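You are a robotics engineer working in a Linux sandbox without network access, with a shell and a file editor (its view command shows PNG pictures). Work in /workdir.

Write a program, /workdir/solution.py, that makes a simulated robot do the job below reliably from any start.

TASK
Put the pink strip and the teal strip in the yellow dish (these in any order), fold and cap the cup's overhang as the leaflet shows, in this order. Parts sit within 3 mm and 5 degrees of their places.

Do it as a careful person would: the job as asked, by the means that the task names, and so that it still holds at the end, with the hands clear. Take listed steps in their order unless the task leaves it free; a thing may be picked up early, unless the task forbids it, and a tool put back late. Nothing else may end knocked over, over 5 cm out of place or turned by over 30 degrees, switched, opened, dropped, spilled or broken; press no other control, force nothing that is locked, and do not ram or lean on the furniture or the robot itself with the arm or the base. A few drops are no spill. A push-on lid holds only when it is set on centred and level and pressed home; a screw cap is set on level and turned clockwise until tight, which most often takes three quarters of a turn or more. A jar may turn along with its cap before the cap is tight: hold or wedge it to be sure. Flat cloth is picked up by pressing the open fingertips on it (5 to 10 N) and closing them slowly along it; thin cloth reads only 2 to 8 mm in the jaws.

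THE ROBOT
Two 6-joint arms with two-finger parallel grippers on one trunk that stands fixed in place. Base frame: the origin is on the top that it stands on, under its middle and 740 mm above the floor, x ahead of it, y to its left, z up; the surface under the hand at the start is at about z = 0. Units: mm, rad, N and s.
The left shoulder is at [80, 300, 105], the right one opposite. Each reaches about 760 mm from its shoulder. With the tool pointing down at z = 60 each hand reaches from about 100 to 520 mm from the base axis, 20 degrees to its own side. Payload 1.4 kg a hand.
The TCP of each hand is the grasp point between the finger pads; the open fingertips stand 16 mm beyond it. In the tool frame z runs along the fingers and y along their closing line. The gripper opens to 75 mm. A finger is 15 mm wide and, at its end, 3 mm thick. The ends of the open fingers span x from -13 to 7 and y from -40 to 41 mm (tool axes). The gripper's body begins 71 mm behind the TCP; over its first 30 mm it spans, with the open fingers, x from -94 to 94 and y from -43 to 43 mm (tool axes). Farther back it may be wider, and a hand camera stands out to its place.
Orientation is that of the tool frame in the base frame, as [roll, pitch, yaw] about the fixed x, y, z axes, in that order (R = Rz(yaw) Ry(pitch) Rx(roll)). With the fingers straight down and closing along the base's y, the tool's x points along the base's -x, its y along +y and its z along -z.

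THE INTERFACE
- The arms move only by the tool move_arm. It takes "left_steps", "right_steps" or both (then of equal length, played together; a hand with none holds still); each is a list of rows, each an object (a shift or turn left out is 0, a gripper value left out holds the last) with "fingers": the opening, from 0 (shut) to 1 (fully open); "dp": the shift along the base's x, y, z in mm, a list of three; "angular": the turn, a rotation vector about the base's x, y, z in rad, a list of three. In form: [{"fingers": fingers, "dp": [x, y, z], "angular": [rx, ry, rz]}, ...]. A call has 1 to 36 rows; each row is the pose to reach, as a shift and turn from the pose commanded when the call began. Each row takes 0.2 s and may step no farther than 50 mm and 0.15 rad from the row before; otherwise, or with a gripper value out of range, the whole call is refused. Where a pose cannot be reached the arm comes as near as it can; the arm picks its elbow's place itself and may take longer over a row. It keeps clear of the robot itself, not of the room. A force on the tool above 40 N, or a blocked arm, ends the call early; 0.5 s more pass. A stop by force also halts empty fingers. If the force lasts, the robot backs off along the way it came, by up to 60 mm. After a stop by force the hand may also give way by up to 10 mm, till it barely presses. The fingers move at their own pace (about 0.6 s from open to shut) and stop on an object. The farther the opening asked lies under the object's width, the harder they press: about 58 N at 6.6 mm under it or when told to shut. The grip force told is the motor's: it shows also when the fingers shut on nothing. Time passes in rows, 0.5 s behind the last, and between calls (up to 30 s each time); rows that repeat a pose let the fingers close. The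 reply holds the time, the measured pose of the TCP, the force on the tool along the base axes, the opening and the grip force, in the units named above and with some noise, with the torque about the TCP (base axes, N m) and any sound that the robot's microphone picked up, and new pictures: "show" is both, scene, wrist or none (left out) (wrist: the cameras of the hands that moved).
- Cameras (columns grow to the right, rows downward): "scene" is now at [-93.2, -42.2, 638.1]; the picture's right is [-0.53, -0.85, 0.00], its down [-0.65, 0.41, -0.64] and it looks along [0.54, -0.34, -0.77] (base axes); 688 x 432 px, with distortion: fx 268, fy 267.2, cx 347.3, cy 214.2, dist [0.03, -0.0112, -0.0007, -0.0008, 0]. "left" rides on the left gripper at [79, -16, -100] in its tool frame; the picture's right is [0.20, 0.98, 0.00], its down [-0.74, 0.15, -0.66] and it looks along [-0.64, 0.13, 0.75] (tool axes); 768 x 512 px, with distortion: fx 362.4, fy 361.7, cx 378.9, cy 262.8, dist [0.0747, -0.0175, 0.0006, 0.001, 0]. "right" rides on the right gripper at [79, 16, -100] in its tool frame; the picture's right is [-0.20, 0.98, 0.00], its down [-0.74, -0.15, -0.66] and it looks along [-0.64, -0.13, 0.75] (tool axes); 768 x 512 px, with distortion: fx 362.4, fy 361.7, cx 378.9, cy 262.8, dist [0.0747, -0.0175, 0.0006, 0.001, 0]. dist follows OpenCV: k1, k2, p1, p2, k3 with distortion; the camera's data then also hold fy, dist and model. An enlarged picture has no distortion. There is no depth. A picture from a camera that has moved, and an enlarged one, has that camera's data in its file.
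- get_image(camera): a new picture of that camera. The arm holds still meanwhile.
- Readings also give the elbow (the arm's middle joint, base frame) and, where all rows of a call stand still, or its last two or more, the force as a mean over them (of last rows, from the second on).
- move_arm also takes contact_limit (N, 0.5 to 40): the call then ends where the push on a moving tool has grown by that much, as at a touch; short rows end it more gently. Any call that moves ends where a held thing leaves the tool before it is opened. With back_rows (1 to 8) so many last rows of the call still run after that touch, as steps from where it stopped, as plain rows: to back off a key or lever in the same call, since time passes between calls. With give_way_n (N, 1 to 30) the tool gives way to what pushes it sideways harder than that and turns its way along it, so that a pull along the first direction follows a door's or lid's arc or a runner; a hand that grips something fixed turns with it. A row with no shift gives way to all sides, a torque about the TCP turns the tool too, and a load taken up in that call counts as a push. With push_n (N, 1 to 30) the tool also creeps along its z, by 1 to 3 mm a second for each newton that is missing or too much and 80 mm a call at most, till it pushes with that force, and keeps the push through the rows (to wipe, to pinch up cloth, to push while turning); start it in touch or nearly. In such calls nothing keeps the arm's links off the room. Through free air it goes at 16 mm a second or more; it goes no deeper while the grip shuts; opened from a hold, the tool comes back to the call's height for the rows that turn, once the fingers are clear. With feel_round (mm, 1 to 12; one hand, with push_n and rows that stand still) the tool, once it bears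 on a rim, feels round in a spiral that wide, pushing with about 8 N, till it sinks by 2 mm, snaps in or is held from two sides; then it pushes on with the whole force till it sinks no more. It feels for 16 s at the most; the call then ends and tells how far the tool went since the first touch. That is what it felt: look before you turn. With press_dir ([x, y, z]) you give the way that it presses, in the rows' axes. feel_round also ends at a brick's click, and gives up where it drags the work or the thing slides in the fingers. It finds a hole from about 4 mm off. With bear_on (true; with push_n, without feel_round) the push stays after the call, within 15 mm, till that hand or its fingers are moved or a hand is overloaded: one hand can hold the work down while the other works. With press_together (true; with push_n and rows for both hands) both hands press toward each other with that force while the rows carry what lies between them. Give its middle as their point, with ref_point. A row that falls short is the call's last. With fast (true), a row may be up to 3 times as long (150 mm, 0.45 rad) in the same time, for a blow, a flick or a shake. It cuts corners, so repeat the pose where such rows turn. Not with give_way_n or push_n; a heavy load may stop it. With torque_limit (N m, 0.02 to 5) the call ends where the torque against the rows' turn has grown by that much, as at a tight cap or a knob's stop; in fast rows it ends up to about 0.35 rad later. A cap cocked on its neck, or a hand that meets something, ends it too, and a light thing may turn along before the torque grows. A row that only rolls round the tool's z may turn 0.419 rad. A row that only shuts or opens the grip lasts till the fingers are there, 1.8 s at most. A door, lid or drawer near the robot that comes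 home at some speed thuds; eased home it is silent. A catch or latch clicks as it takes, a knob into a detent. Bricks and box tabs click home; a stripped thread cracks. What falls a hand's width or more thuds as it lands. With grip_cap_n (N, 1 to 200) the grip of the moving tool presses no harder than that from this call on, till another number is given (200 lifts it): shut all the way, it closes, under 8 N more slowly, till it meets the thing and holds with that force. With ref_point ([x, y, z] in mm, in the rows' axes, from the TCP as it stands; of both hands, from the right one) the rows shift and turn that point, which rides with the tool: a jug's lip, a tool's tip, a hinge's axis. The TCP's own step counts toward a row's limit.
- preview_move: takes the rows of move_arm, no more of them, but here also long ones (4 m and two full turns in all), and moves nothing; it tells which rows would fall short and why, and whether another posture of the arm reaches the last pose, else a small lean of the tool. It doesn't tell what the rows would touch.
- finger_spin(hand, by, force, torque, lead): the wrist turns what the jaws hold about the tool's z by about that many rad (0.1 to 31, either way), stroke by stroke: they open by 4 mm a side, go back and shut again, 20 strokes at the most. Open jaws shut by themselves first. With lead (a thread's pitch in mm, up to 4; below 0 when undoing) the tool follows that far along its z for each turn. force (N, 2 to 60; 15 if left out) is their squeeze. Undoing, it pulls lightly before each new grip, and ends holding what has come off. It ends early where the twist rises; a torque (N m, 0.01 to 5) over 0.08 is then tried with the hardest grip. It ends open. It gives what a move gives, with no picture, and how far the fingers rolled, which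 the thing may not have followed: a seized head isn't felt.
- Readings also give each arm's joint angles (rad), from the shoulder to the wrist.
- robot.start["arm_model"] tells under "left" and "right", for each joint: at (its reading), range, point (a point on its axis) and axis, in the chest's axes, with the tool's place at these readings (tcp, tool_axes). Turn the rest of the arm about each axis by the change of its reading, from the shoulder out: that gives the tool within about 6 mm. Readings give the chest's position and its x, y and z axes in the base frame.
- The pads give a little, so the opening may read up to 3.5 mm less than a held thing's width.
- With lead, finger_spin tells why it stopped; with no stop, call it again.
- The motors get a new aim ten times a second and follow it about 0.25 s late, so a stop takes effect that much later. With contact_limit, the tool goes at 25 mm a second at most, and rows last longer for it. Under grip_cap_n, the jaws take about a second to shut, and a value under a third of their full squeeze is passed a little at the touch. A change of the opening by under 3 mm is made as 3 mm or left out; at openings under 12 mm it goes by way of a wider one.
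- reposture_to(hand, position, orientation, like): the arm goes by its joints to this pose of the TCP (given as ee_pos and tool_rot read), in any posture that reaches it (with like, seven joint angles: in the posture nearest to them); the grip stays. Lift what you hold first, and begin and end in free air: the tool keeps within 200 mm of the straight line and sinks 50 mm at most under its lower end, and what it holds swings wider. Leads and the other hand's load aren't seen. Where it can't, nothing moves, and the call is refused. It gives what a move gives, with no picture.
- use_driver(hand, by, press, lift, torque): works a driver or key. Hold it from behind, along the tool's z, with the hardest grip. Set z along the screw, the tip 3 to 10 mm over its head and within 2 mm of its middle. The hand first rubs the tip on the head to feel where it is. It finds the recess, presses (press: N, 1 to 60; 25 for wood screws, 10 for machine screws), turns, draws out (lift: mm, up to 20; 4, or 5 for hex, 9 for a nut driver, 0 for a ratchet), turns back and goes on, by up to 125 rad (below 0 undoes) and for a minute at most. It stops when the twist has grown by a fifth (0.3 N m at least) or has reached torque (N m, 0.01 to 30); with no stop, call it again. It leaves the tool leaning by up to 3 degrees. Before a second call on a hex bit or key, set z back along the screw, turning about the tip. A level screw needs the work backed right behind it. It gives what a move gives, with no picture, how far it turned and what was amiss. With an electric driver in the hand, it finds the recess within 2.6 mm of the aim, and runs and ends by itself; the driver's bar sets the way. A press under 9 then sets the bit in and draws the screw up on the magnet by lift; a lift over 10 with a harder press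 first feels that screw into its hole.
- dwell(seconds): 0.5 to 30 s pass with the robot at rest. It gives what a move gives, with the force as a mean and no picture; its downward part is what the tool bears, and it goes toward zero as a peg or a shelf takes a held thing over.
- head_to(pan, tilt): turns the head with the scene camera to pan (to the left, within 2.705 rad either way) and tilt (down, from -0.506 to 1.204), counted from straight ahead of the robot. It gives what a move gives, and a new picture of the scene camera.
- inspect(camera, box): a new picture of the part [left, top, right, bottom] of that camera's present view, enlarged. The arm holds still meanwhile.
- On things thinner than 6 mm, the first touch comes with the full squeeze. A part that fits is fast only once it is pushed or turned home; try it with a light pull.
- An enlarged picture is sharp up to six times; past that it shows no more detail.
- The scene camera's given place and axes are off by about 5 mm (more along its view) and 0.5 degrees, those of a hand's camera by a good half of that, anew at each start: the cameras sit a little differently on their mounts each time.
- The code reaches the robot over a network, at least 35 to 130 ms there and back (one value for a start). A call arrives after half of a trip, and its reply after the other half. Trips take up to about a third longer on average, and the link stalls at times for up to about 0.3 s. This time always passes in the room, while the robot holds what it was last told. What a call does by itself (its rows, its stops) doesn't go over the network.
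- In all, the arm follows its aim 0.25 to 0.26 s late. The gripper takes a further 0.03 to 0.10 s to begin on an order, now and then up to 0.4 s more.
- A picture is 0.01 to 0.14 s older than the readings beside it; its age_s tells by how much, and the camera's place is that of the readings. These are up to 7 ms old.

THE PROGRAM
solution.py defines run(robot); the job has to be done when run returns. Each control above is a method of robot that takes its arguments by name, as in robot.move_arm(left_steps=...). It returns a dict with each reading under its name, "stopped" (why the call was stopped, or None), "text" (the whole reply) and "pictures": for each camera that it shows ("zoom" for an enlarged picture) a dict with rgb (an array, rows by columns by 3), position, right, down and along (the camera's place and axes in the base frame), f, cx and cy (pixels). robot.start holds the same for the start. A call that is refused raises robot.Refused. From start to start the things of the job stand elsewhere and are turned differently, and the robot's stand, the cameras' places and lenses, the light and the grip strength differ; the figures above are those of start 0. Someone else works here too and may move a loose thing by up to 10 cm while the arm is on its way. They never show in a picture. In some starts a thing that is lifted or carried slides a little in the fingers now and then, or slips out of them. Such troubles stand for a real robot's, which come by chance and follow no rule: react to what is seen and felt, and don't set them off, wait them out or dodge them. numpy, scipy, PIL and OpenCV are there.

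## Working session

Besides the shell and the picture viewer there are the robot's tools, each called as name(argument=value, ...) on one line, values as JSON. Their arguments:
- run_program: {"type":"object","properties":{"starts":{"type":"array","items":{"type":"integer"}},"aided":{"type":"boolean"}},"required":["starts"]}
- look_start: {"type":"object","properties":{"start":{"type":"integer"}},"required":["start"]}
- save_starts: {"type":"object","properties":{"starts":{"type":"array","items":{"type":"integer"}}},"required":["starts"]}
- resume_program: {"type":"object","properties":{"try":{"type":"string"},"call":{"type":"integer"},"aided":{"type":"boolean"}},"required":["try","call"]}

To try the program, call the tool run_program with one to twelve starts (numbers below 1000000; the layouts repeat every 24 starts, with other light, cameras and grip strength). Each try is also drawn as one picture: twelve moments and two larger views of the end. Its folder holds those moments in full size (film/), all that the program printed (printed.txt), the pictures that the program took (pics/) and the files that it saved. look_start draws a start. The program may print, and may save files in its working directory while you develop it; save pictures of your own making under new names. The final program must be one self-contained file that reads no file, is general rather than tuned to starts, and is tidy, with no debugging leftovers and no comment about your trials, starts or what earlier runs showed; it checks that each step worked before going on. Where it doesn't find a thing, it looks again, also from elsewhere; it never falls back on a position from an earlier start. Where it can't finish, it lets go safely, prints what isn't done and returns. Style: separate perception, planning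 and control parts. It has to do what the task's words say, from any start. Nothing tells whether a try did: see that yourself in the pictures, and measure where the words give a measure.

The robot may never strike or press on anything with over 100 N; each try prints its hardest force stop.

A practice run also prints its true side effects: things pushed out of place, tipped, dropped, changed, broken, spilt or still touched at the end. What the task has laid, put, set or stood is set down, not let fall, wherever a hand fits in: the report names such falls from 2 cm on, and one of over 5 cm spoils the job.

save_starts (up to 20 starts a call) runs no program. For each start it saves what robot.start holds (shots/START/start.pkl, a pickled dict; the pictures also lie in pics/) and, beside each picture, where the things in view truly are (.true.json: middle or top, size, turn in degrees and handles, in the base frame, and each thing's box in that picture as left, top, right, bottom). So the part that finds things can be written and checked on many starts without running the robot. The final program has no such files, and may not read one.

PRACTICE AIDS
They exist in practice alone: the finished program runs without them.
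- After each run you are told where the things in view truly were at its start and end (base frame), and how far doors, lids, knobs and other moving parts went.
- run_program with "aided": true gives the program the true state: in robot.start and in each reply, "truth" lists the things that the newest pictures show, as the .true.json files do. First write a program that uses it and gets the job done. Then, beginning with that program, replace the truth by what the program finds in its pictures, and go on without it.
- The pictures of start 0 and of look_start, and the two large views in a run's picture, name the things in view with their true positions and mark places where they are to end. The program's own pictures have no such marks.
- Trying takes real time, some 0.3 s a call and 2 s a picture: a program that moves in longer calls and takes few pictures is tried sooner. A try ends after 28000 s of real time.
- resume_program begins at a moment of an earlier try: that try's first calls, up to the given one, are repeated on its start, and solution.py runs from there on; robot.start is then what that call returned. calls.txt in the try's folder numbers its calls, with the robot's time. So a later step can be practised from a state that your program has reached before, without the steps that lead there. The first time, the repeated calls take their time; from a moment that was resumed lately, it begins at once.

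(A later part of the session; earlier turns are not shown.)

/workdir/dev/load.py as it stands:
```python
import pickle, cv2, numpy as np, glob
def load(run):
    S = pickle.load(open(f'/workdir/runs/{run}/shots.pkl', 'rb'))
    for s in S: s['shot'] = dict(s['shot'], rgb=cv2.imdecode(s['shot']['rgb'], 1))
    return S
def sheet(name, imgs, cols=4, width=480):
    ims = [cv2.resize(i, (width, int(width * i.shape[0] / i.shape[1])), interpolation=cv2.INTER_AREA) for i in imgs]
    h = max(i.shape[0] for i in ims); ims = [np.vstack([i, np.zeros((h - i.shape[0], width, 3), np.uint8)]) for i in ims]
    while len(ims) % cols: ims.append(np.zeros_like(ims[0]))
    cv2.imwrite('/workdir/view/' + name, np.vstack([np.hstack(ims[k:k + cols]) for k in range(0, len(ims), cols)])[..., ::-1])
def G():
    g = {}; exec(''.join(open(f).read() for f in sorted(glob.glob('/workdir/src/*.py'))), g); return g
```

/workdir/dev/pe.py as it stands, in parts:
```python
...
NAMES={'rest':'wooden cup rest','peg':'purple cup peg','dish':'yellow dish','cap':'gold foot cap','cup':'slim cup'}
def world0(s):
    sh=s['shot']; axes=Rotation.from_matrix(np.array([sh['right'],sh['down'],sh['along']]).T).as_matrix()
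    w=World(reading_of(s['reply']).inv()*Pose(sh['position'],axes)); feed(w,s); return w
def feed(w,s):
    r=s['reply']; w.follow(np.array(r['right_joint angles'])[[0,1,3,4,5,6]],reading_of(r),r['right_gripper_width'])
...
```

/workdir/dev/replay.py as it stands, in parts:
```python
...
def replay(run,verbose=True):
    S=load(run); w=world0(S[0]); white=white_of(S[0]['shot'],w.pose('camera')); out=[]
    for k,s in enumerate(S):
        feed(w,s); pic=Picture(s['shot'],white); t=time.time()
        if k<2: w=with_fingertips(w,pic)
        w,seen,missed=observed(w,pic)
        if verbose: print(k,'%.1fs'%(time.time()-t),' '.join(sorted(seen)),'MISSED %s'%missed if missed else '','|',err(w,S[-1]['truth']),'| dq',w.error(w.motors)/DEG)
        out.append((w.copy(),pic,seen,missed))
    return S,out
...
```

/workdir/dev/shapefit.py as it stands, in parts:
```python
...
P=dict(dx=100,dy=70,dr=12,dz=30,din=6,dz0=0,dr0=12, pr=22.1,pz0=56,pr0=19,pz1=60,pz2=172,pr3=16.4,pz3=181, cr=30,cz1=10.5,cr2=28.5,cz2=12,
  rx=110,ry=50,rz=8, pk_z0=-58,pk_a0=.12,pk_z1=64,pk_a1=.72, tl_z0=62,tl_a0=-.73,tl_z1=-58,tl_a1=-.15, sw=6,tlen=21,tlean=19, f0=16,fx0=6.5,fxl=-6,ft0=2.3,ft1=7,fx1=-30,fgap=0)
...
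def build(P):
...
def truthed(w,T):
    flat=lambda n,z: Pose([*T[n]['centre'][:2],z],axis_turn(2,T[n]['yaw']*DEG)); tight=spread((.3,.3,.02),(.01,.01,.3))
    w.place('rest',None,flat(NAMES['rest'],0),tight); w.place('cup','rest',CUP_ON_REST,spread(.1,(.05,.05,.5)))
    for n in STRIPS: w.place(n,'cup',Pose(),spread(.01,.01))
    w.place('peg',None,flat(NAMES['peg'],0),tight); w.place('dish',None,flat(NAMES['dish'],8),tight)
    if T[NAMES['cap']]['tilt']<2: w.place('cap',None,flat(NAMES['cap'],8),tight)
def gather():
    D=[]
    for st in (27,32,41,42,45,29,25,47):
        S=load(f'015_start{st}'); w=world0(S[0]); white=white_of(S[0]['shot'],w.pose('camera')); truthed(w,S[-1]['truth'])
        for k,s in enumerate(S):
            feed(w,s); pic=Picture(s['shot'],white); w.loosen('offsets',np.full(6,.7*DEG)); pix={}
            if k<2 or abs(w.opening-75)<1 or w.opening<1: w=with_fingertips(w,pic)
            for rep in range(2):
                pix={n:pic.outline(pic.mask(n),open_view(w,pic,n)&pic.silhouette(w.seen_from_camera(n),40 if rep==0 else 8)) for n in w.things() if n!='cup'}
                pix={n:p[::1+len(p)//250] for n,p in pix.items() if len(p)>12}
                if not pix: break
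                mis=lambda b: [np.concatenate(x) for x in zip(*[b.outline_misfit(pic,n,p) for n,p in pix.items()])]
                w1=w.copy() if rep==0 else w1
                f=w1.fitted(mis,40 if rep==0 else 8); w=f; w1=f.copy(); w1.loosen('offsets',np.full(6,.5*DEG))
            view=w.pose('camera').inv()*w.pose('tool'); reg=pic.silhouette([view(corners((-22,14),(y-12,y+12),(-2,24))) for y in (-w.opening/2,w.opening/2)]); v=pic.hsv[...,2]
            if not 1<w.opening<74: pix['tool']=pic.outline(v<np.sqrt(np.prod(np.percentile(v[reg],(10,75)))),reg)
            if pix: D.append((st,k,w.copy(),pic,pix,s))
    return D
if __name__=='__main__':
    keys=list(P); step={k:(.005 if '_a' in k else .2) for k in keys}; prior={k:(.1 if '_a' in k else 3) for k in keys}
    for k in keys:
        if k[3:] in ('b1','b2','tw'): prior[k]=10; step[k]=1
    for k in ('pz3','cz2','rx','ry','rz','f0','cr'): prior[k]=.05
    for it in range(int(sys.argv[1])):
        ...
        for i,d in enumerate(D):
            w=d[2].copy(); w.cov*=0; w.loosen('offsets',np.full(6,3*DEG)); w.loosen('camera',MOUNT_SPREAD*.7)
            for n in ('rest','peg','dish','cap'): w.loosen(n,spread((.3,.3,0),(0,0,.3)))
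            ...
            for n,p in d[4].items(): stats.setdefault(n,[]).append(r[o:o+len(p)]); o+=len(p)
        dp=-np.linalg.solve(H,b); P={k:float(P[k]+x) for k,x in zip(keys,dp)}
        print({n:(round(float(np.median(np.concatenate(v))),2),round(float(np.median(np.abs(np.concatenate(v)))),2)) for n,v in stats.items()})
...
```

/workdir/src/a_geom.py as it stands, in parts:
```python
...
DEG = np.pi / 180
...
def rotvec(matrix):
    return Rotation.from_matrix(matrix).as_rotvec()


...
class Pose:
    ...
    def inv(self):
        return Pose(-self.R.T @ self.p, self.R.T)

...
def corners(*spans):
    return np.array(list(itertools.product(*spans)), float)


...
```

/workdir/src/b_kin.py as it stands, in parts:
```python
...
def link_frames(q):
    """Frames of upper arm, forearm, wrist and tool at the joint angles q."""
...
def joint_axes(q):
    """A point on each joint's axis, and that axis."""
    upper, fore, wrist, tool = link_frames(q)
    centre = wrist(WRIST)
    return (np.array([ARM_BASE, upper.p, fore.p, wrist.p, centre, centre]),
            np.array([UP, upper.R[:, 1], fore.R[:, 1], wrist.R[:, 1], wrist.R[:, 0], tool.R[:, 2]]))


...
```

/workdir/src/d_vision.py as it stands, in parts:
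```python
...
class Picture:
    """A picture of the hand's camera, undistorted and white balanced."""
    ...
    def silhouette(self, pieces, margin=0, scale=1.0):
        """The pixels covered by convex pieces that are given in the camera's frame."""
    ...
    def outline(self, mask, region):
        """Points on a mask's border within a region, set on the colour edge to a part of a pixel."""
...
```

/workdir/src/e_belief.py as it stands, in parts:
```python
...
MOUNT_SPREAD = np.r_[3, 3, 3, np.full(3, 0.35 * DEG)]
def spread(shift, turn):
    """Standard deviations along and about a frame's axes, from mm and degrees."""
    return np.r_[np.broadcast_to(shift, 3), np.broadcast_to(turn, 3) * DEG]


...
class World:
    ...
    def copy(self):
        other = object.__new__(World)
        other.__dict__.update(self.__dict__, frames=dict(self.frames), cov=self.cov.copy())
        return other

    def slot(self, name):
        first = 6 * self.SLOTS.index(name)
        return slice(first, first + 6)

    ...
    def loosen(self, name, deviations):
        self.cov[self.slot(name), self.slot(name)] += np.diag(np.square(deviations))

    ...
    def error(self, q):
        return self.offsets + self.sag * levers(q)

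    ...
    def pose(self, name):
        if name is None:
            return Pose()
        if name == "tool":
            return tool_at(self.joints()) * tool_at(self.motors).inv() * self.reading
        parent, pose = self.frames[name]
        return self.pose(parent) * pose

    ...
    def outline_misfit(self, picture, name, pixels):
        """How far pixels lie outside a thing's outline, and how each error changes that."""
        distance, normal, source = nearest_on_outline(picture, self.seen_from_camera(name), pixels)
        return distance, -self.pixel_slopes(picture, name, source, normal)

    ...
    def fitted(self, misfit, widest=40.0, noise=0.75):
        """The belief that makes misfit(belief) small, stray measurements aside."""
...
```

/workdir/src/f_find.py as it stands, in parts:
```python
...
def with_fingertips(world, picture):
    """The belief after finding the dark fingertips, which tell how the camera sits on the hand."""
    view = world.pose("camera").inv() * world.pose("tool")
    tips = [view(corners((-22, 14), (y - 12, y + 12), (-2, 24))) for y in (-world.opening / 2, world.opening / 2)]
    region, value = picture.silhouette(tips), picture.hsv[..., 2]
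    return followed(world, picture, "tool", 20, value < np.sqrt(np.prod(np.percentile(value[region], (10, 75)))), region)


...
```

View /workdir/view/s.png

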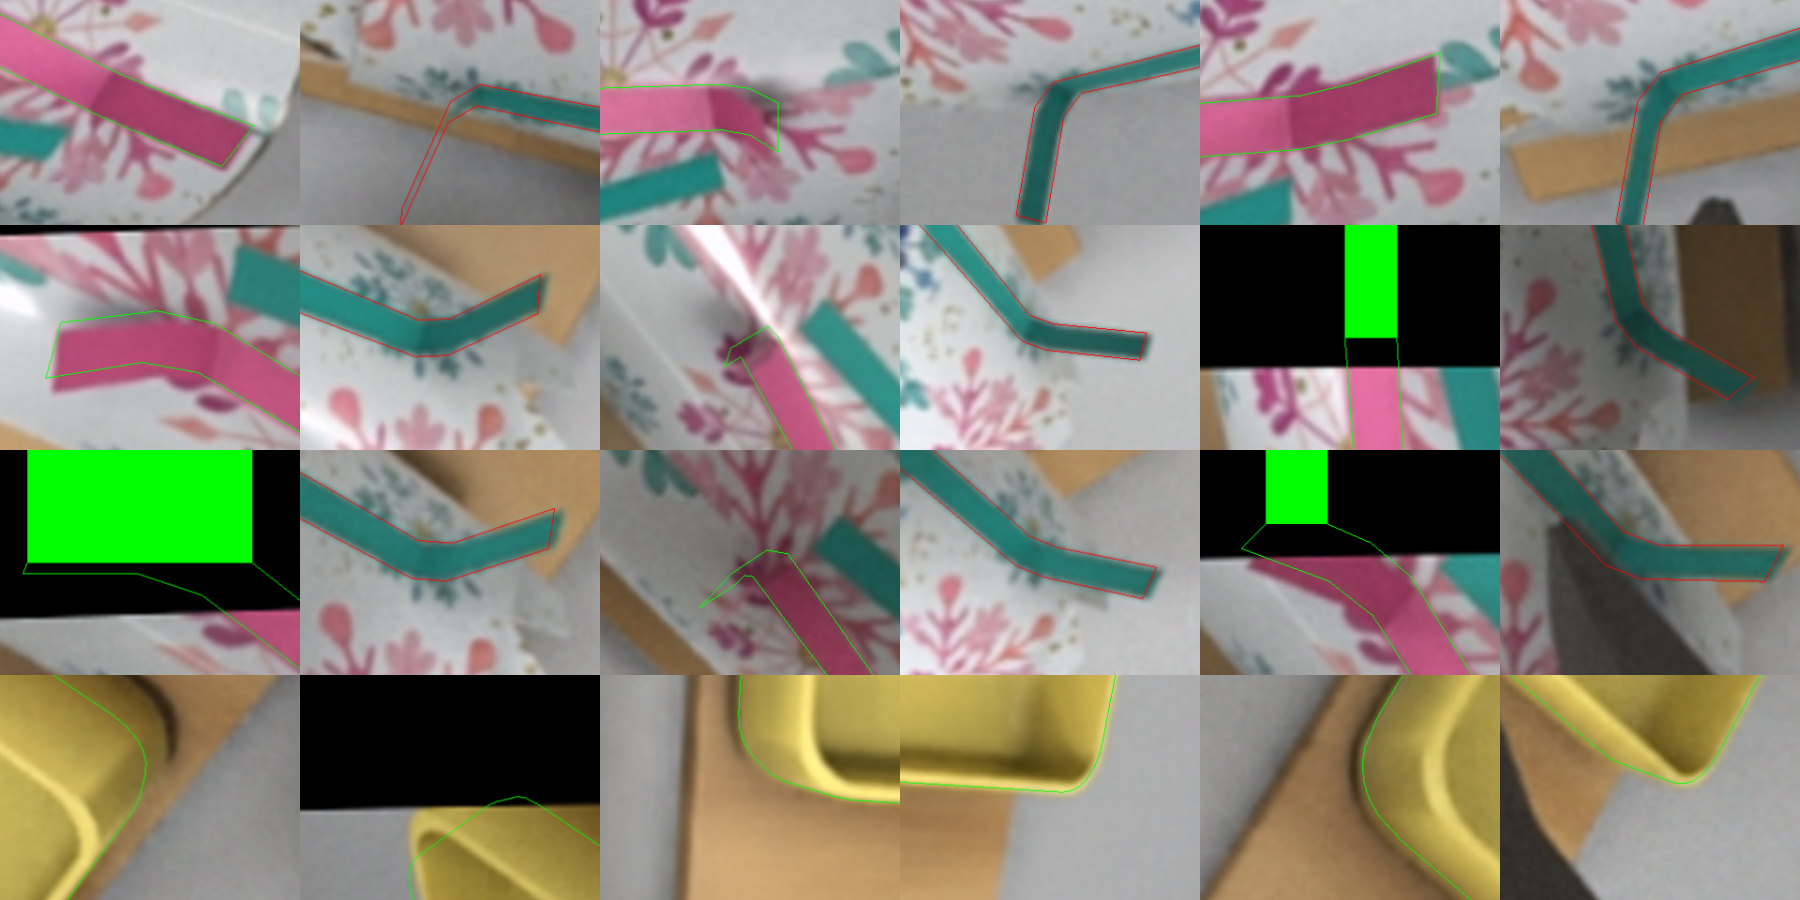

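```bash
cd /workdir; python3 - <<'EOF'
import sys; sys.path.insert(0,'dev')
from pe import *
np.set_printoptions(precision=1)
for st in (27,32,41,42,45,29,25,47):
    S=load(f'015_start{st}')
    for n,N in NAMES.items():
        c=[(tuple(s['truth'][N]['centre']),s['truth'][N]['yaw']) for s in S if N in s['truth']]
        if len(set(c))>1: print(st,n,[ (k,x) for k,x in enumerate(c) if k==0 or x!=c[k-1]])
E=pickle.load(open('/tmp/E.pkl','rb'))
for st,k,e,q,sd,names,m in E:
    if st in (27,32,45,29) and len(names)>1: print(st,k,'q',(q/DEG).round().astype(int),'err',e/DEG,'sd',sd/DEG,''.join(n[0] for n in names))
for st in (27,32,41,42,45,29,25,47):
    print(st,[m for s,k,e,q,sd,names,m in E if s==st][-1], world0(load(f'015_start{st}')[0]).frames['camera'][1].p)
EOF
```

```text
27 0 q [ 0 25 73 83 90  1] err [ 0.2 -2.3  1.  -1.4 -1.  -4.6] sd [0.2 0.6 0.9 0.7 0.4 0.4] pct
27 1 q [ 0  3 63 79 90  0] err [ 0.1 -2.8  1.2 -1.4 -1.5 -4.5] sd [0.3 0.5 0.7 0.6 0.4 0.4] pdct
27 2 q [-2 -2 79 83 67 52] err [-0.6 -2.4  0.3 -0.8 -1.7 -5.3] sd [0.3 0.4 0.6 0.4 0.3 0.3] rptpdct
27 3 q [-13  19  65  65  56  57] err [-1.4 -2.5  0.8 -0.1 -2.6 -6.1] sd [0.3 0.5 0.9 0.6 0.5 0.5] dct
27 4 q [-16  46  52  48  59  63] err [-1.1 -2.3  1.4 -0.2 -2.5 -5.3] sd [0.3 0.7 1.  0.8 0.7 0.5] dct
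27 5 q [-4 53 51 31 86 47] err [-1.1 -4.   5.  -2.3 -3.4 -5.6] sd [0.2 0.6 0.9 0.8 0.6 0.4] dct
27 6 q [-4 46 47 52 59 63] err [-1.2 -3.7  4.9 -3.  -2.8 -5.8] sd [0.2 0.6 1.  0.8 0.4 0.3] dct
27 7 q [ 3 13 66 80 68 31] err [-0.8 -3.   2.  -1.8 -2.1 -5.1] sd [0.2 0.4 0.7 0.5 0.2 0.2] pdct
27 8 q [  2 -53 121  85  76  23] err [-0.7 -2.3 -1.6  0.8 -2.  -5.3] sd [0.6 0.3 0.5 0.4 0.4 0.6] rptpdt
27 9 q [  6 -12 111  72  78  49] err [-0.3 -2.5  0.2 -0.4 -1.9 -4.8] sd [0.2 0.3 0.5 0.2 0.2 0.2] rptpd
27 10 q [ -1 -32 121  86  76  28] err [-0.5 -2.3 -0.6  0.3 -1.8 -5.2] sd [0.4 0.3 0.5 0.2 0.2 0.4] rptpd
27 11 q [  8   3 105  85  81  35] err [-0.1 -2.1  0.8 -1.6 -2.  -4.5] sd [0.1 0.4 0.5 0.2 0.1 0.2] rptpt
32 0 q [ 0 25 73 82 90  0] err [-0.3  1.1 -2.5  2.1 -0.8  0.4] sd [0.3 0.5 0.8 0.7 0.5 0.5] rpct
32 1 q [ 0  4 62 79 90  0] err [-0.3  0.6 -1.7  2.2 -0.7  0.7] sd [0.3 0.5 0.8 0.6 0.4 0.4] pdct
32 2 q [-2 -2 79 83 67 52] err [-0.5  1.  -2.1  2.4 -0.6  0.2] sd [0.3 0.4 0.6 0.4 0.3 0.3] rptpdct
32 3 q [-13  19  64  65  56  57] err [-0.6  0.9 -1.9  2.4 -1.   0.2] sd [0.2 0.5 0.7 0.5 0.3 0.2] rpdct
32 4 q [ 0 40 64 31 88 98] err [-0.4  0.8 -2.   2.8 -0.4  0.4] sd [0.2 0.6 0.9 0.8 0.6 0.3] dct
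32 5 q [ -5  67  34  26  58 -45] err [-0.9  1.8 -2.   1.5 -2.1 -3.8] sd [0.1 0.7 1.1 0.7 0.3 0.2] dct
32 6 q [  -1   51   37   56   61 -109] err [-1.5  0.6 -1.   1.8 -1.1  1.6] sd [0.1 0.7 1.1 0.7 0.3 0.2] pdt
32 7 q [   8   14   64   78   71 -110] err [-0.6  0.5 -1.5  2.1  0.1  0.8] sd [0.2 0.4 0.6 0.4 0.3 0.2] rppdt
32 8 q [ 33 -25 106  85  93 -89] err [ 0.2  1.2 -1.5  2.   0.6  1.1] sd [0.5 0.4 0.5 0.2 0.3 0.5] rptpt
32 9 q [ 34   5  91  83  91 -99] err [-0.5  1.  -1.9  2.4  0.   0.3] sd [0.2 0.4 0.5 0.2 0.2 0.3] rpt
32 10 q [ 39 -14 108  86  90 -69] err [-0.2  1.1 -1.5  2.   0.4  0.8] sd [0.3 0.4 0.5 0.2 0.2 0.4] rpt
32 11 q [ 43  11  95  86  99 -63] err [-0.5  1.1 -1.9  2.1  0.1  0.8] sd [0.2 0.4 0.5 0.3 0.2 0.2] rptt
45 0 q [ 0 25 73 82 90  0] err [-0.5 -0.1 -1.   0.8 -1.1  1.9] sd [0.3 0.6 1.1 0.9 0.5 0.4] rpct
45 1 q [ 1  4 62 79 91  1] err [-0.6 -0.3 -1.   1.4 -1.4  1.9] sd [0.4 0.5 0.8 0.6 0.4 0.5] pdct
45 2 q [-2 -1 78 84 67 52] err [-1.1  0.4 -1.7  1.8 -1.3  1.1] sd [0.3 0.4 0.6 0.4 0.3 0.3] rptpdct
45 3 q [-13  19  65  65  56  57] err [-1.1  0.3 -1.7  2.1 -1.9  1.2] sd [0.3 0.5 0.8 0.6 0.5 0.4] dct
45 4 q [ 2 33 61 56 88 97] err [-1.2 -0.2 -1.   1.5 -2.   1.2] sd [0.5 0.6 1.  0.7 0.8 0.3] dct
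45 5 q [-1 43 63 44 87 95] err [-0.8 -0.  -1.1  1.5 -2.1  1.1] sd [0.4 0.6 1.1 0.9 0.9 0.9] ct
45 6 q [11 36 67 33 89 99] err [-0.6 -0.2 -0.7  1.6 -1.3  1.7] sd [0.2 0.5 0.9 0.8 0.4 0.2] dct
45 7 q [22 14 65 70 88 71] err [-0.5 -0.1 -0.8  1.4 -1.   1.6] sd [0.2 0.4 0.6 0.4 0.3 0.2] rtpdct
45 8 q [ 15 -29 109  85  87  88] err [-0.9 -0.2 -0.9  1.  -1.   1.3] sd [0.5 0.3 0.5 0.2 0.3 0.4] rptct
45 9 q [  1 -20 116  69  86  85] err [-1.  -0.5 -0.9  1.1 -1.3  1.2] sd [0.3 0.3 0.5 0.2 0.3 0.3] rpt
45 10 q [ 17 -33 122  77  84  77] err [-1.4 -0.4 -0.6  1.  -1.   1.1] sd [0.4 0.2 0.5 0.2 0.3 0.4] rptc
45 11 q [ 6 10 97 85 81 39] err [-0.8  0.2 -1.4  1.  -0.9  1.7] sd [0.2 0.4 0.5 0.3 0.3 0.3] rptt
29 0 q [ 0 25 73 82 90  0] err [ 0.2  0.3 -1.8  1.6  0.4 -0.1] sd [0.4 0.6 0.9 0.8 0.6 0.5] rpct
29 1 q [ 0  4 62 79 90  0] err [-0.   0.1 -1.8  2.   0.2 -0.2] sd [0.4 0.5 0.9 0.6 0.4 0.5] pdct
29 2 q [-2 -1 78 84 67 52] err [-0.1  0.3 -1.6  1.7  0.4 -0.5] sd [0.3 0.4 0.6 0.4 0.3 0.3] rptpdct
29 3 q [-13  19  65  65  56  57] err [-0.1  0.2 -1.5  1.9  0.1 -0.7] sd [0.3 0.5 0.8 0.5 0.5 0.3] rdct
29 4 q [-11  29  66  63  69  59] err [-0.1  0.2 -1.4  1.7  0.4  0.2] sd [0.3 0.6 0.8 0.5 0.5 0.3] rdct
29 5 q [-3 46 50 69 88 93] err [-0.4  0.3 -1.7  1.9 -0.5  0.3] sd [0.4 0.6 1.  0.7 0.8 0.9] ct
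29 6 q [-5 43 53 50 59 63] err [-0.1  0.3 -1.3  1.9  0.  -0.7] sd [0.2 0.6 0.9 0.6 0.4 0.2] dct
29 7 q [13 26 47 84 69 33] err [-0.5  1.  -2.7  2.4 -0.  -0.7] sd [0.1 0.5 0.8 0.5 0.2 0.2] rtpdt
29 8 q [  1 -15 100  85  79  50] err [-0.1  0.3 -1.6  1.5  0.2 -0.4] sd [0.3 0.3 0.5 0.2 0.2 0.3] rptpdct
29 9 q [ 1  1 99 70 79 53] err [ 0.   0.1 -1.5  1.7  0.1 -0.4] sd [0.2 0.3 0.5 0.3 0.2 0.2] rptdc
29 10 q [ 15  -9 104  85  90  56] err [-0.   0.4 -1.6  1.3  0.2 -0.1] sd [0.2 0.3 0.5 0.2 0.2 0.3] rptdc
29 11 q [ 3 15 89 87 81 41] err [ 0.1  0.5 -1.8  1.3  0.2 -0.3] sd [0.1 0.5 0.5 0.3 0.2 0.2] rptt
27 [ 85.8  16.2 -99.4] [  78.4   16.5 -100.2]
32 [ 80.5  14.7 -90.9] [ 78.6  16.7 -99.9]
41 [ 76.8  17.3 -94.2] [  78.8   15.9 -100.1]
42 [ 79.1  18.2 -94.9] [  79.1   16.4 -100.3]
45 [ 82.7  16.3 -99.5] [  78.2   16.  -100.1]
29 [ 79.9  13.8 -92.6] [  78.2   15.6 -100.2]
25 [ 78.7  15.7 -92.4] [  78.2   16.8 -100. ]
47 [ 80.2  14.8 -94.7] [  79.    16.5 -100.2]
```

```bash
cd /workdir; cat > dev/fingerfit.py <<'EOF'
import sys; sys.path.insert(0,'/workdir/dev')
from shapefit import *
P.update(f0=16,fx0=6.5,fxl=-6,ft0=2.6,ft1=7,fx1=-30,fgap=0); keys=['fx0','fxl','ft0','ft1','fx1','fgap','f0']; P0=dict(P)
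sets=[]
for n in range(24):
    st=pickle.load(open(f'shots/{n}/start.pkl','rb')); sets.append([dict(shot=st['pictures']['right'],reply=st)])
for st in (27,32,41,42,45,29,25,47): sets.append([s for s in load(f'015_start{st}') if not 1<s['reply']['right_gripper_width']<74][:4])
pics=[[Picture(s['shot'],np.ones(3)) for s in S] for S in sets]
for it in range(4):
    H=np.diag([1/9.]*6+[1/.3**2]); b=H@np.array([P[k]-P0[k] for k in keys]); M=[]
    for S,ps in zip(sets,pics):
        build(P); w0=world0(S[0]); obs=[]
        for s,pic in zip(S,ps):
            w0.opening=s['reply']['right_gripper_width']
            view=w0.pose('camera').inv()*w0.pose('tool'); reg=pic.silhouette([view(corners((-22,14),(y-12,y+12),(-2,24))) for y in (-w0.opening/2,w0.opening/2)]); v=pic.hsv[...,2]
            obs.append((w0.opening,pic,pic.outline(v<np.sqrt(np.prod(np.percentile(v[reg],(10,75)))),reg)))
        def mis(w):
            o=[]
            for op,pic,px in obs: w.opening=op; o.append(w.outline_misfit(pic,'tool',px))
            return [np.concatenate(x) for x in zip(*o)]
        w=w0.fitted(mis,20); r,A=mis(w); A=A[:,12:18]; c0,c1=w0.frames['camera'][1],w.frames['camera'][1]; d=c0.inv()*c1; d=np.r_[d.p,rotvec(d.R)]; M.append(np.r_[c1.p-c0.p,d[:3],np.median(np.abs(r))])
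        J=[]
        for k in keys: build(dict(P,**{k:P[k]+.1})); J.append((mis(w)[0]-r)/.1)
        J=np.array(J).T; wt=np.maximum(1-(r/2.5)**2,0)**2; wt*=25/wt.sum()/.3; Pi=np.diag(1/MOUNT_SPREAD**2); C=np.linalg.inv(Pi+(A.T*wt)@A); B=(J.T*wt)@A
        H+=(J.T*wt)@J-B@C@B.T; b+=(J.T*wt)@r-B@C@((A.T*wt)@r+Pi@d)
    dp=-np.linalg.solve(H,b); P.update({k:float(P[k]+x) for k,x in zip(keys,dp)}); M=np.array(M)
    print({k:round(P[k],2) for k in keys},'mean',M.mean(0),'sd',M.std(0))
print(M[-8:]); print(np.sort(M[:,-1])[-5:])
pickle.dump(P,open('/tmp/P.pkl','wb'))
EOF
python3 dev/fingerfit.py
```

```text
{'fx0': 6.9, 'fxl': -4.28, 'ft0': 2.72, 'ft1': 7.19, 'fx1': -25.95, 'fgap': -0.72, 'f0': 16.37} mean [-0.75  0.1   1.83  0.25 -0.67  1.84  0.4 ] sd [2.54 1.97 2.94 1.91 1.66 3.54 0.11]
{'fx0': 7.73, 'fxl': -3.13, 'ft0': 2.74, 'ft1': 7.25, 'fx1': -25.13, 'fgap': -1.04, 'f0': 16.69} mean [-1.03 -0.39  3.47 -0.17 -1.46  3.33  0.2 ] sd [2.57 1.84 2.95 1.84 1.71 3.52 0.13]
{'fx0': 8.32, 'fxl': -2.53, 'ft0': 2.74, 'ft1': 7.27, 'fx1': -24.69, 'fgap': -1.05, 'f0': 16.85} mean [-0.88 -0.57  4.5  -0.38 -2.22  4.03  0.13] sd [2.5  1.8  2.92 1.81 1.58 3.5  0.03]
{'fx0': 8.44, 'fxl': -2.41, 'ft0': 2.74, 'ft1': 7.27, 'fx1': -24.59, 'fgap': -1.05, 'f0': 16.87} mean [-0.36 -0.59  4.65 -0.5  -2.7   3.82  0.12] sd [2.49 1.8  2.92 1.8  1.57 3.5  0.03]
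[[ 5.52 -0.35 -0.35 -1.46 -3.8  -3.76  0.15]
 [ 0.95 -2.32  8.26 -2.46 -5.77  5.93  0.12]
 [-1.7   0.86  6.13  1.18 -2.92  5.6   0.12]
 [-0.53  1.48  5.08  1.55 -3.17  3.98  0.16]
 [ 3.77 -0.    0.14 -0.76 -2.87 -2.32  0.13]
 [ 1.06 -2.09  7.3  -2.25 -5.26  5.1   0.11]
 [-0.03 -1.54  7.21 -1.51 -4.47  5.67  0.17]
 [ 0.46 -1.94  4.96 -1.99 -3.3   3.7   0.15]]
[0.16 0.17 0.18 0.19 0.21]
```

```bash
cd /workdir; sed -i "s/if not 1<s\['reply'\]\['right_gripper_width'\]<74\]\[:4\]/if s['reply']['right_gripper_width']>74][:3]/; s/H=np.diag(\[1\/9.\]\*6+\[1\/.3\*\*2\])/H=np.diag([1\/9.]*6+[1\/1.**2])/; s/wt\*=25\/wt.sum()\/.3/wt*=8\/wt.sum()\/.3/; s/for it in range(4)/for it in range(5)/" dev/fingerfit.py; python3 dev/fingerfit.py
```

```text
{'fx0': 5.66, 'fxl': -5.87, 'ft0': 2.79, 'ft1': 7.48, 'fx1': -28.69, 'fgap': 0.57, 'f0': 17.55} mean [-0.68 -0.34  1.51 -0.19 -0.44  1.62  0.35] sd [2.58 1.86 2.9  1.87 1.49 3.58 0.09]
{'fx0': 5.5, 'fxl': -5.93, 'ft0': 2.82, 'ft1': 7.57, 'fx1': -28.93, 'fgap': 0.67, 'f0': 17.86} mean [ 0.07  0.05  0.5   0.03 -0.39  0.33  0.12] sd [2.58 1.86 3.03 1.87 1.54 3.67 0.03]
{'fx0': 5.41, 'fxl': -6.02, 'ft0': 2.83, 'ft1': 7.59, 'fx1': -29.08, 'fgap': 0.7, 'f0': 17.92} mean [ 0.16  0.11  0.41  0.07 -0.41  0.19  0.12] sd [2.58 1.86 3.04 1.86 1.55 3.68 0.03]
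{'fx0': 5.39, 'fxl': -6.05, 'ft0': 2.83, 'ft1': 7.59, 'fx1': -29.12, 'fgap': 0.71, 'f0': 17.94} mean [ 0.13  0.12  0.38  0.09 -0.37  0.19  0.12] sd [2.58 1.86 3.05 1.86 1.55 3.68 0.03]
{'fx0': 5.38, 'fxl': -6.05, 'ft0': 2.83, 'ft1': 7.59, 'fx1': -29.13, 'fgap': 0.71, 'f0': 17.94} mean [ 0.12  0.12  0.37  0.09 -0.35  0.18  0.12] sd [2.58 1.86 3.05 1.86 1.55 3.68 0.03]
[[ 6.19  0.4  -5.18 -0.87 -1.24 -7.94  0.12]
 [ 1.28 -1.79  3.89 -2.01 -3.23  2.35  0.09]
 [-1.38  1.31  1.68  1.56 -0.28  1.98  0.11]
 [-0.1   2.06  0.63  2.04 -0.66  0.27  0.14]
 [ 4.32  0.59 -4.6  -0.3  -0.26 -6.33  0.08]
 [ 1.45 -1.45  2.88 -1.7  -2.74  1.43  0.09]
 [ 0.26 -1.15  2.73 -1.18 -1.81  2.05  0.11]
 [ 0.76 -1.19  0.45 -1.31 -0.68  0.01  0.09]]
[0.15 0.17 0.19 0.2  0.21]
```

```bash
cd /workdir; python3 - <<'EOF'
s=open('dev/shapefit.py').read()
s=s.replace("if k<2 or abs(w.opening-75)<1 or w.opening<1: w=with_fingertips(w,pic)","if k<2: w=with_fingertips(w,pic)")
s=s.replace("            if not 1<w.opening<74: pix['tool']","            if 0: pix['tool']")
s=s.replace("w.loosen('camera',MOUNT_SPREAD*.7)","w.loosen('camera',spread(.4,.3))")
s=s.replace("keys=list(P); step","keys=[k for k in P if k[0]!='f' and k not in ('tlen','tlean','dz2','din2')]; step").replace("'rz','f0','cr'","'rz','cr'").replace("P={k:float(P[k]+x) for k,x in zip(keys,dp)}","P.update({k:float(P[k]+x) for k,x in zip(keys,dp)})")
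s=s.replace("w.loosen('offsets',np.full(6,.7*DEG))","w.loosen('offsets',np.full(6,1.2*DEG))")
open('dev/shapefit.py','w').write(s)
EOF
python3 dev/shapefit.py 3 | tail -2
cat > dev/armfit.py <<'EOF'
import sys; sys.path.insert(0,'/workdir/dev')
from shapefit import *
build(P); D=gather(); out=[]
for st,k,w,pic,pix,s in D:
    # information about the camera pose that the picture gives, expressed over offsets + camera slots
    w=w.copy(); r,A=[np.concatenate(x) for x in zip(*[w.outline_misfit(pic,n,p) for n,p in pix.items()])]
    wt=np.concatenate([(lambda x:x*min(1,25/max(x.sum(),1)))(np.maximum(1-(w.outline_misfit(pic,n,p)[0]/2.5)**2,0)**2) for n,p in pix.items()])/.4**2
    cur=np.zeros(60); cur[:6]=w.error(w.motors); T=s['truth']; w0=world0(s); w0.frames['camera']=world0(load(f'015_start{st}')[0]).frames['camera']; truthed(w0,load(f'015_start{st}')[-1]['truth'])
    for n in w.frames:
        d=w0.frames[n][1].inv()*w.frames[n][1]; cur[w.slot(n)]=np.r_[d.p,rotvec(d.R)]
    A[:,6:12]=0
    out.append(dict(st=st,k=k,q=w.motors,H=(A.T*wt)@A,b=(A.T*wt)@(A@cur-r),prior=np.diag(w0.cov).copy(),inl=(wt>0).mean()))
for st in set(d[0] for d in D):
    S=load(f'015_start{st}'); w=w0=world0(S[0])
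    for s in S[:2]: feed(w,s); w=with_fingertips(w,Picture(s['shot'],np.ones(3)))
    d=w0.frames['camera'][1].inv()*w.frames['camera'][1]
    for o in out:
        if o['st']==st: o['mount']=np.r_[d.p,rotvec(d.R)]; o['mcov']=w.cov[12:18,12:18]
pickle.dump(out,open('/tmp/A.pkl','wb'))
EOF
python3 dev/armfit.py
```

```text
{'peg': (-0.0, 0.14), 'cap': (-0.02, 0.25), 'dish': (-0.02, 0.3), 'rest': (-0.03, 0.21), 'pink': (0.1, 0.2), 'teal': (-0.19, 0.24)}
{'dx': 100.4, 'dy': 69.7, 'dr': 13.4, 'dz': 29.0, 'din': 2.0, 'dz0': 5.1, 'dr0': 10.2, 'pr': 22.1, 'pz0': 54.2, 'pr0': 18.0, 'pz1': 59.3, 'pz2': 172.4, 'pr3': 16.1, 'pz3': 181.2, 'cr': 29.8, 'cz1': 10.5, 'cr2': 28.4, 'cz2': 12.0, 'rx': 109.7, 'ry': 49.9, 'rz': 7.8, 'pk_z0': -53.5, 'pk_a0': 0.149, 'pk_z1': 65.3, 'pk_a1': 0.723, 'tl_z0': 65.1, 'tl_a0': -0.729, 'tl_z1': -58.5, 'tl_a1': -0.139, 'sw': 5.9, 'tlen': 21.0, 'tlean': 13.6, 'f0': 17.9, 'fx0': 5.4, 'fxl': -6.1, 'ft0': 2.8, 'ft1': 7.6, 'fx1': -29.1, 'fgap': 0.7, 'pk_l1': 7.2, 'pk_b1': 26.6, 'pk_l2': 14.5, 'pk_b2': 13.5, 'pk_tw': 3.2, 'tl_l1': 5.1, 'tl_b1': 43.3, 'tl_l2': 17.3, 'tl_b2': 11.6, 'tl_tw': -2.2, 'srad': 27.4, 'dz1': 9.5, 'din1': 0.2, 'dz2': 28.0, 'din2': 0.0}
```

```bash
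cd /workdir; cat > dev/armfit2.py <<'EOF'
import sys; sys.path.insert(0,'/workdir/dev')
from pe import *
from scipy.optimize import minimize
np.set_printoptions(precision=2)
A=[a for a in pickle.load(open('/tmp/A.pkl','rb')) if a['inl']>.6 and not (a['st']==32 and a['k'] in (5,6)) and not (a['st']==27 and a['k'] in (5,6))]
def torques(q):
    up,fo,wr,to=link_frames(q); pts,ax=joint_axes(q)
    M=[(1,1.2,up((0,0,130))),(2,1.3,fo((-50,0,130))),(3,.5,wr((-20,0,50))),(5,.9,to((-38,0,-115)))]
    return np.array([sum(ax[j]@np.cross(p-pts[j],[0,0,-m*9.81e-3]) for l,m,p in M if l>=j) for j in range(6)])
prev={}
for a in A:
    a['tau']=torques(a['q']); a['dir']=np.tanh((a['q']-prev.get(a['st'],a['q']))/.03); prev[a['st']]=a['q']
T=np.array([a['tau'] for a in A]); print('tau mean',T.mean(0),'sd',T.std(0))
def solve(feats,off,play,own,show=False):
    # unknowns: global gains (6*nf), per start: 60 slots (6..12 = own gain on feature 0), per picture play marginalised
    nf=len(feats); sts=sorted(set(a['st'] for a in A)); N=6*nf+60*len(sts); H=np.zeros((N,N)); b=np.zeros(N); ll=0
    pr=np.zeros(N); pr[:6*nf]=(1*DEG)**2
    for i,st in enumerate(sts):
        a=[a for a in A if a['st']==st][0]; o=6*nf+60*i; p=np.maximum(a['prior'],1e-8); p[:6]=off**2; p[6:12]=own**2+1e-12; p[12:18]=1e4; pr[o:o+60]=p
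        Mi=np.linalg.inv(a['mcov']+np.diag(spread(.5,.02)**2)); H[o+12:o+18,o+12:o+18]+=Mi; b[o+12:o+18]+=Mi@a['mount']
    for a in A:
        o=6*nf+60*sts.index(a['st']); K=np.linalg.inv(np.diag(1/play**2)+a['H'][:6,:6]); h=a['H']-a['H'][:,:6]@K@a['H'][:6]; g_=a['b']-a['H'][:,:6]@K@a['b'][:6]
        ll+=.5*a['b'][:6]@K@a['b'][:6]+.5*np.linalg.slogdet(K)[1]-np.log(play).sum()
        idx=np.r_[np.arange(6*nf),o+np.arange(60)]; J=np.c_[np.zeros((60,6*nf)),np.eye(60)]
        for k,f in enumerate(feats): J[:6,6*k:6*k+6]=np.diag(f(a))
        J[:6,6*nf+6:6*nf+12]=np.diag(feats[0](a))
        H[np.ix_(idx,idx)]+=J.T@h@J; b[idx]+=J.T@g_
    s=np.sqrt(pr); Hs=H*s*s[:,None]+np.eye(N); x=np.linalg.solve(Hs,b*s); ll+=.5*(b*s)@x-.5*np.linalg.slogdet(Hs)[1]; x*=s
    if show:
        sd=np.sqrt(np.diag(np.linalg.inv(Hs)))*s
        for k in range(nf): print('  gain',k,x[6*k:6*k+6]/DEG,'+-',sd[6*k:6*k+6]/DEG)
        if show>1:
            for i,st in enumerate(sts): o=6*nf+60*i; print('  ',st,x[o:o+6]/DEG,'own',x[o+6:o+12]/DEG,'mount-fingers',x[o+12:o+15]-[a for a in A if a['st']==st][0]['mount'][:3])
    return ll
F=dict(tau=lambda a:a['tau'],sign=lambda a:np.tanh(a['tau']/np.array([1,.3,.3,.1,.05,.03])),dir=lambda a:a['dir'],sin=lambda a:np.sin(a['q']),cos=lambda a:np.cos(a['q']),q=lambda a:a['q'])
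off=np.full(6,2*DEG)
for names in (['tau'],['tau','sign'],['tau','dir'],['tau','sign','dir'],['q','tau','sign','dir'],['dir','tau','sign']):
    fe=[F[n] for n in names]; play=np.full(6,.25*DEG); own=np.full(6,.05*DEG); best=solve(fe,off,play,own)
    for rep in range(2):
        for v in (play,own):
            for j in range(6):
                for f in (2.,.5) if rep==0 else (1.5,1/1.5):
                    while 1e-4<v[j]*f<.03:
                        v[j]*=f; l=solve(fe,off,play,own)
                        if l>best+.2: best=l
                        else: v[j]/=f; break
    if 'L0' not in globals(): L0=best
    print(names,round(best-L0,1),'play',play/DEG,'own',own/DEG); solve(fe,off,play,own,2 if len(names)==3 and names[0]=='tau' else 1)
EOF
time python3 dev/armfit2.py
```

```text
tau mean [ 0.    6.45  5.3   0.44  0.09 -0.01] sd [0.   3.44 0.37 0.35 0.09 0.02]
['tau'] 0.0 play [0.37 0.17 0.5  0.33 0.5  0.37] own [0.05 0.01 0.05 0.05 0.05 0.05]
  gain 0 [0.   0.04 0.04 0.71 0.05 0.75] +- [1.   0.01 0.11 0.12 0.55 0.95]
['tau', 'sign'] -3.8 play [0.37 0.19 0.5  0.33 0.5  0.37] own [0.05 0.01 0.05 0.05 0.05 0.05]
  gain 0 [ 0.    0.04  0.1   0.43 -0.5   0.05] +- [1.   0.01 0.14 0.2  0.75 1.  ]
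  gain 1 [ 0.    0.09 -0.41  0.19  0.16  0.27] +- [1.   0.09 0.76 0.1  0.16 0.12]
['tau', 'dir'] -13.5 play [0.37 0.19 0.5  0.33 0.5  0.37] own [0.05 0.01 0.05 0.05 0.05 0.05]
  gain 0 [0.   0.05 0.06 0.74 0.33 0.73] +- [1.   0.01 0.11 0.13 0.6  0.95]
  gain 1 [-0.01 -0.07 -0.06  0.07  0.08  0.01] +- [0.05 0.03 0.06 0.05 0.08 0.05]
['tau', 'sign', 'dir'] -17.6 play [0.37 0.19 0.5  0.33 0.5  0.37] own [0.05 0.01 0.05 0.05 0.05 0.05]
  gain 0 [ 0.    0.05  0.13  0.48 -0.23  0.06] +- [1.   0.01 0.14 0.21 0.78 1.  ]
  gain 1 [ 0.    0.08 -0.5   0.17  0.16  0.28] +- [1.   0.09 0.76 0.11 0.16 0.13]
  gain 2 [ 0.   -0.07 -0.07  0.05  0.08  0.03] +- [0.05 0.03 0.06 0.05 0.08 0.05]
   25 [ 0.17 -0.77  0.02 -0.56  0.29 -0.9 ] own [ 0.   -0.    0.01  0.01  0.   -0.  ] mount-fingers [ 1.26 -0.05 -0.19]
   27 [-0.36 -2.47  0.99 -1.86 -1.79 -4.65] own [ 0.   -0.    0.01  0.01 -0.    0.  ] mount-fingers [-1.7  -2.02 -0.93]
   29 [ 0.21 -0.24 -0.81  0.39  0.67  0.15] own [ 0.    0.   -0.   -0.01  0.   -0.  ] mount-fingers [-0.1   0.58 -0.2 ]
   32 [-0.42  0.5  -1.1   0.97 -0.32  0.53] own [ 0.   -0.   -0.01  0.   -0.    0.  ] mount-fingers [ 0.02 -0.44  0.11]
   41 [-1.15  0.76 -1.35  1.84 -1.6   0.74] own [ 0.    0.   -0.01 -0.01  0.   -0.  ] mount-fingers [1.54 1.77 0.52]
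   42 [ 0.73 -1.91  0.75 -1.71  1.18  0.56] own [0. 0. 0. 0. 0. 0.] mount-fingers [ 1.21  0.82 -0.16]
   45 [-0.53 -0.64 -0.2  -0.06 -0.76  1.9 ] own [ 0.  0. -0. -0.  0. -0.] mount-fingers [0.45 0.41 0.41]
   47 [-0.4  -0.55 -0.31  0.05 -0.35  0.98] own [ 0.    0.   -0.01 -0.01  0.    0.  ] mount-fingers [0.75 0.42 0.55]
['q', 'tau', 'sign', 'dir'] -5.9 play [0.25 0.19 0.5  0.33 0.5  0.37] own [0.8  0.05 0.8  0.05 0.05 0.05]
  gain 0 [ 0.44  0.51 -0.    0.06  0.03 -0.04] +- [0.32 0.55 0.32 0.26 0.33 0.1 ]
  gain 1 [ 0.   -0.01  0.16  0.52 -0.15  0.06] +- [1.   0.07 0.15 0.22 0.85 1.  ]
  gain 2 [ 0.    0.06 -0.58  0.16  0.16  0.2 ] +- [1.   0.09 0.8  0.11 0.16 0.17]
  gain 3 [-0.07 -0.07 -0.06  0.05  0.07  0.03] +- [0.04 0.03 0.07 0.05 0.08 0.05]
['dir', 'tau', 'sign'] -15.7 play [0.37 0.19 0.5  0.33 0.5  0.37] own [0.1  0.03 0.2  0.05 0.05 0.03]
  gain 0 [ 0.   -0.07 -0.06  0.05  0.08  0.03] +- [0.06 0.03 0.09 0.05 0.08 0.05]
  gain 1 [ 0.    0.05  0.11  0.49 -0.21  0.06] +- [1.   0.01 0.14 0.21 0.78 1.  ]
  gain 2 [ 0.    0.08 -0.44  0.17  0.16  0.28] +- [1.   0.09 0.76 0.11 0.16 0.13]
real	0m8.785s
user	0m15.938s
sys	0m1.212s
```

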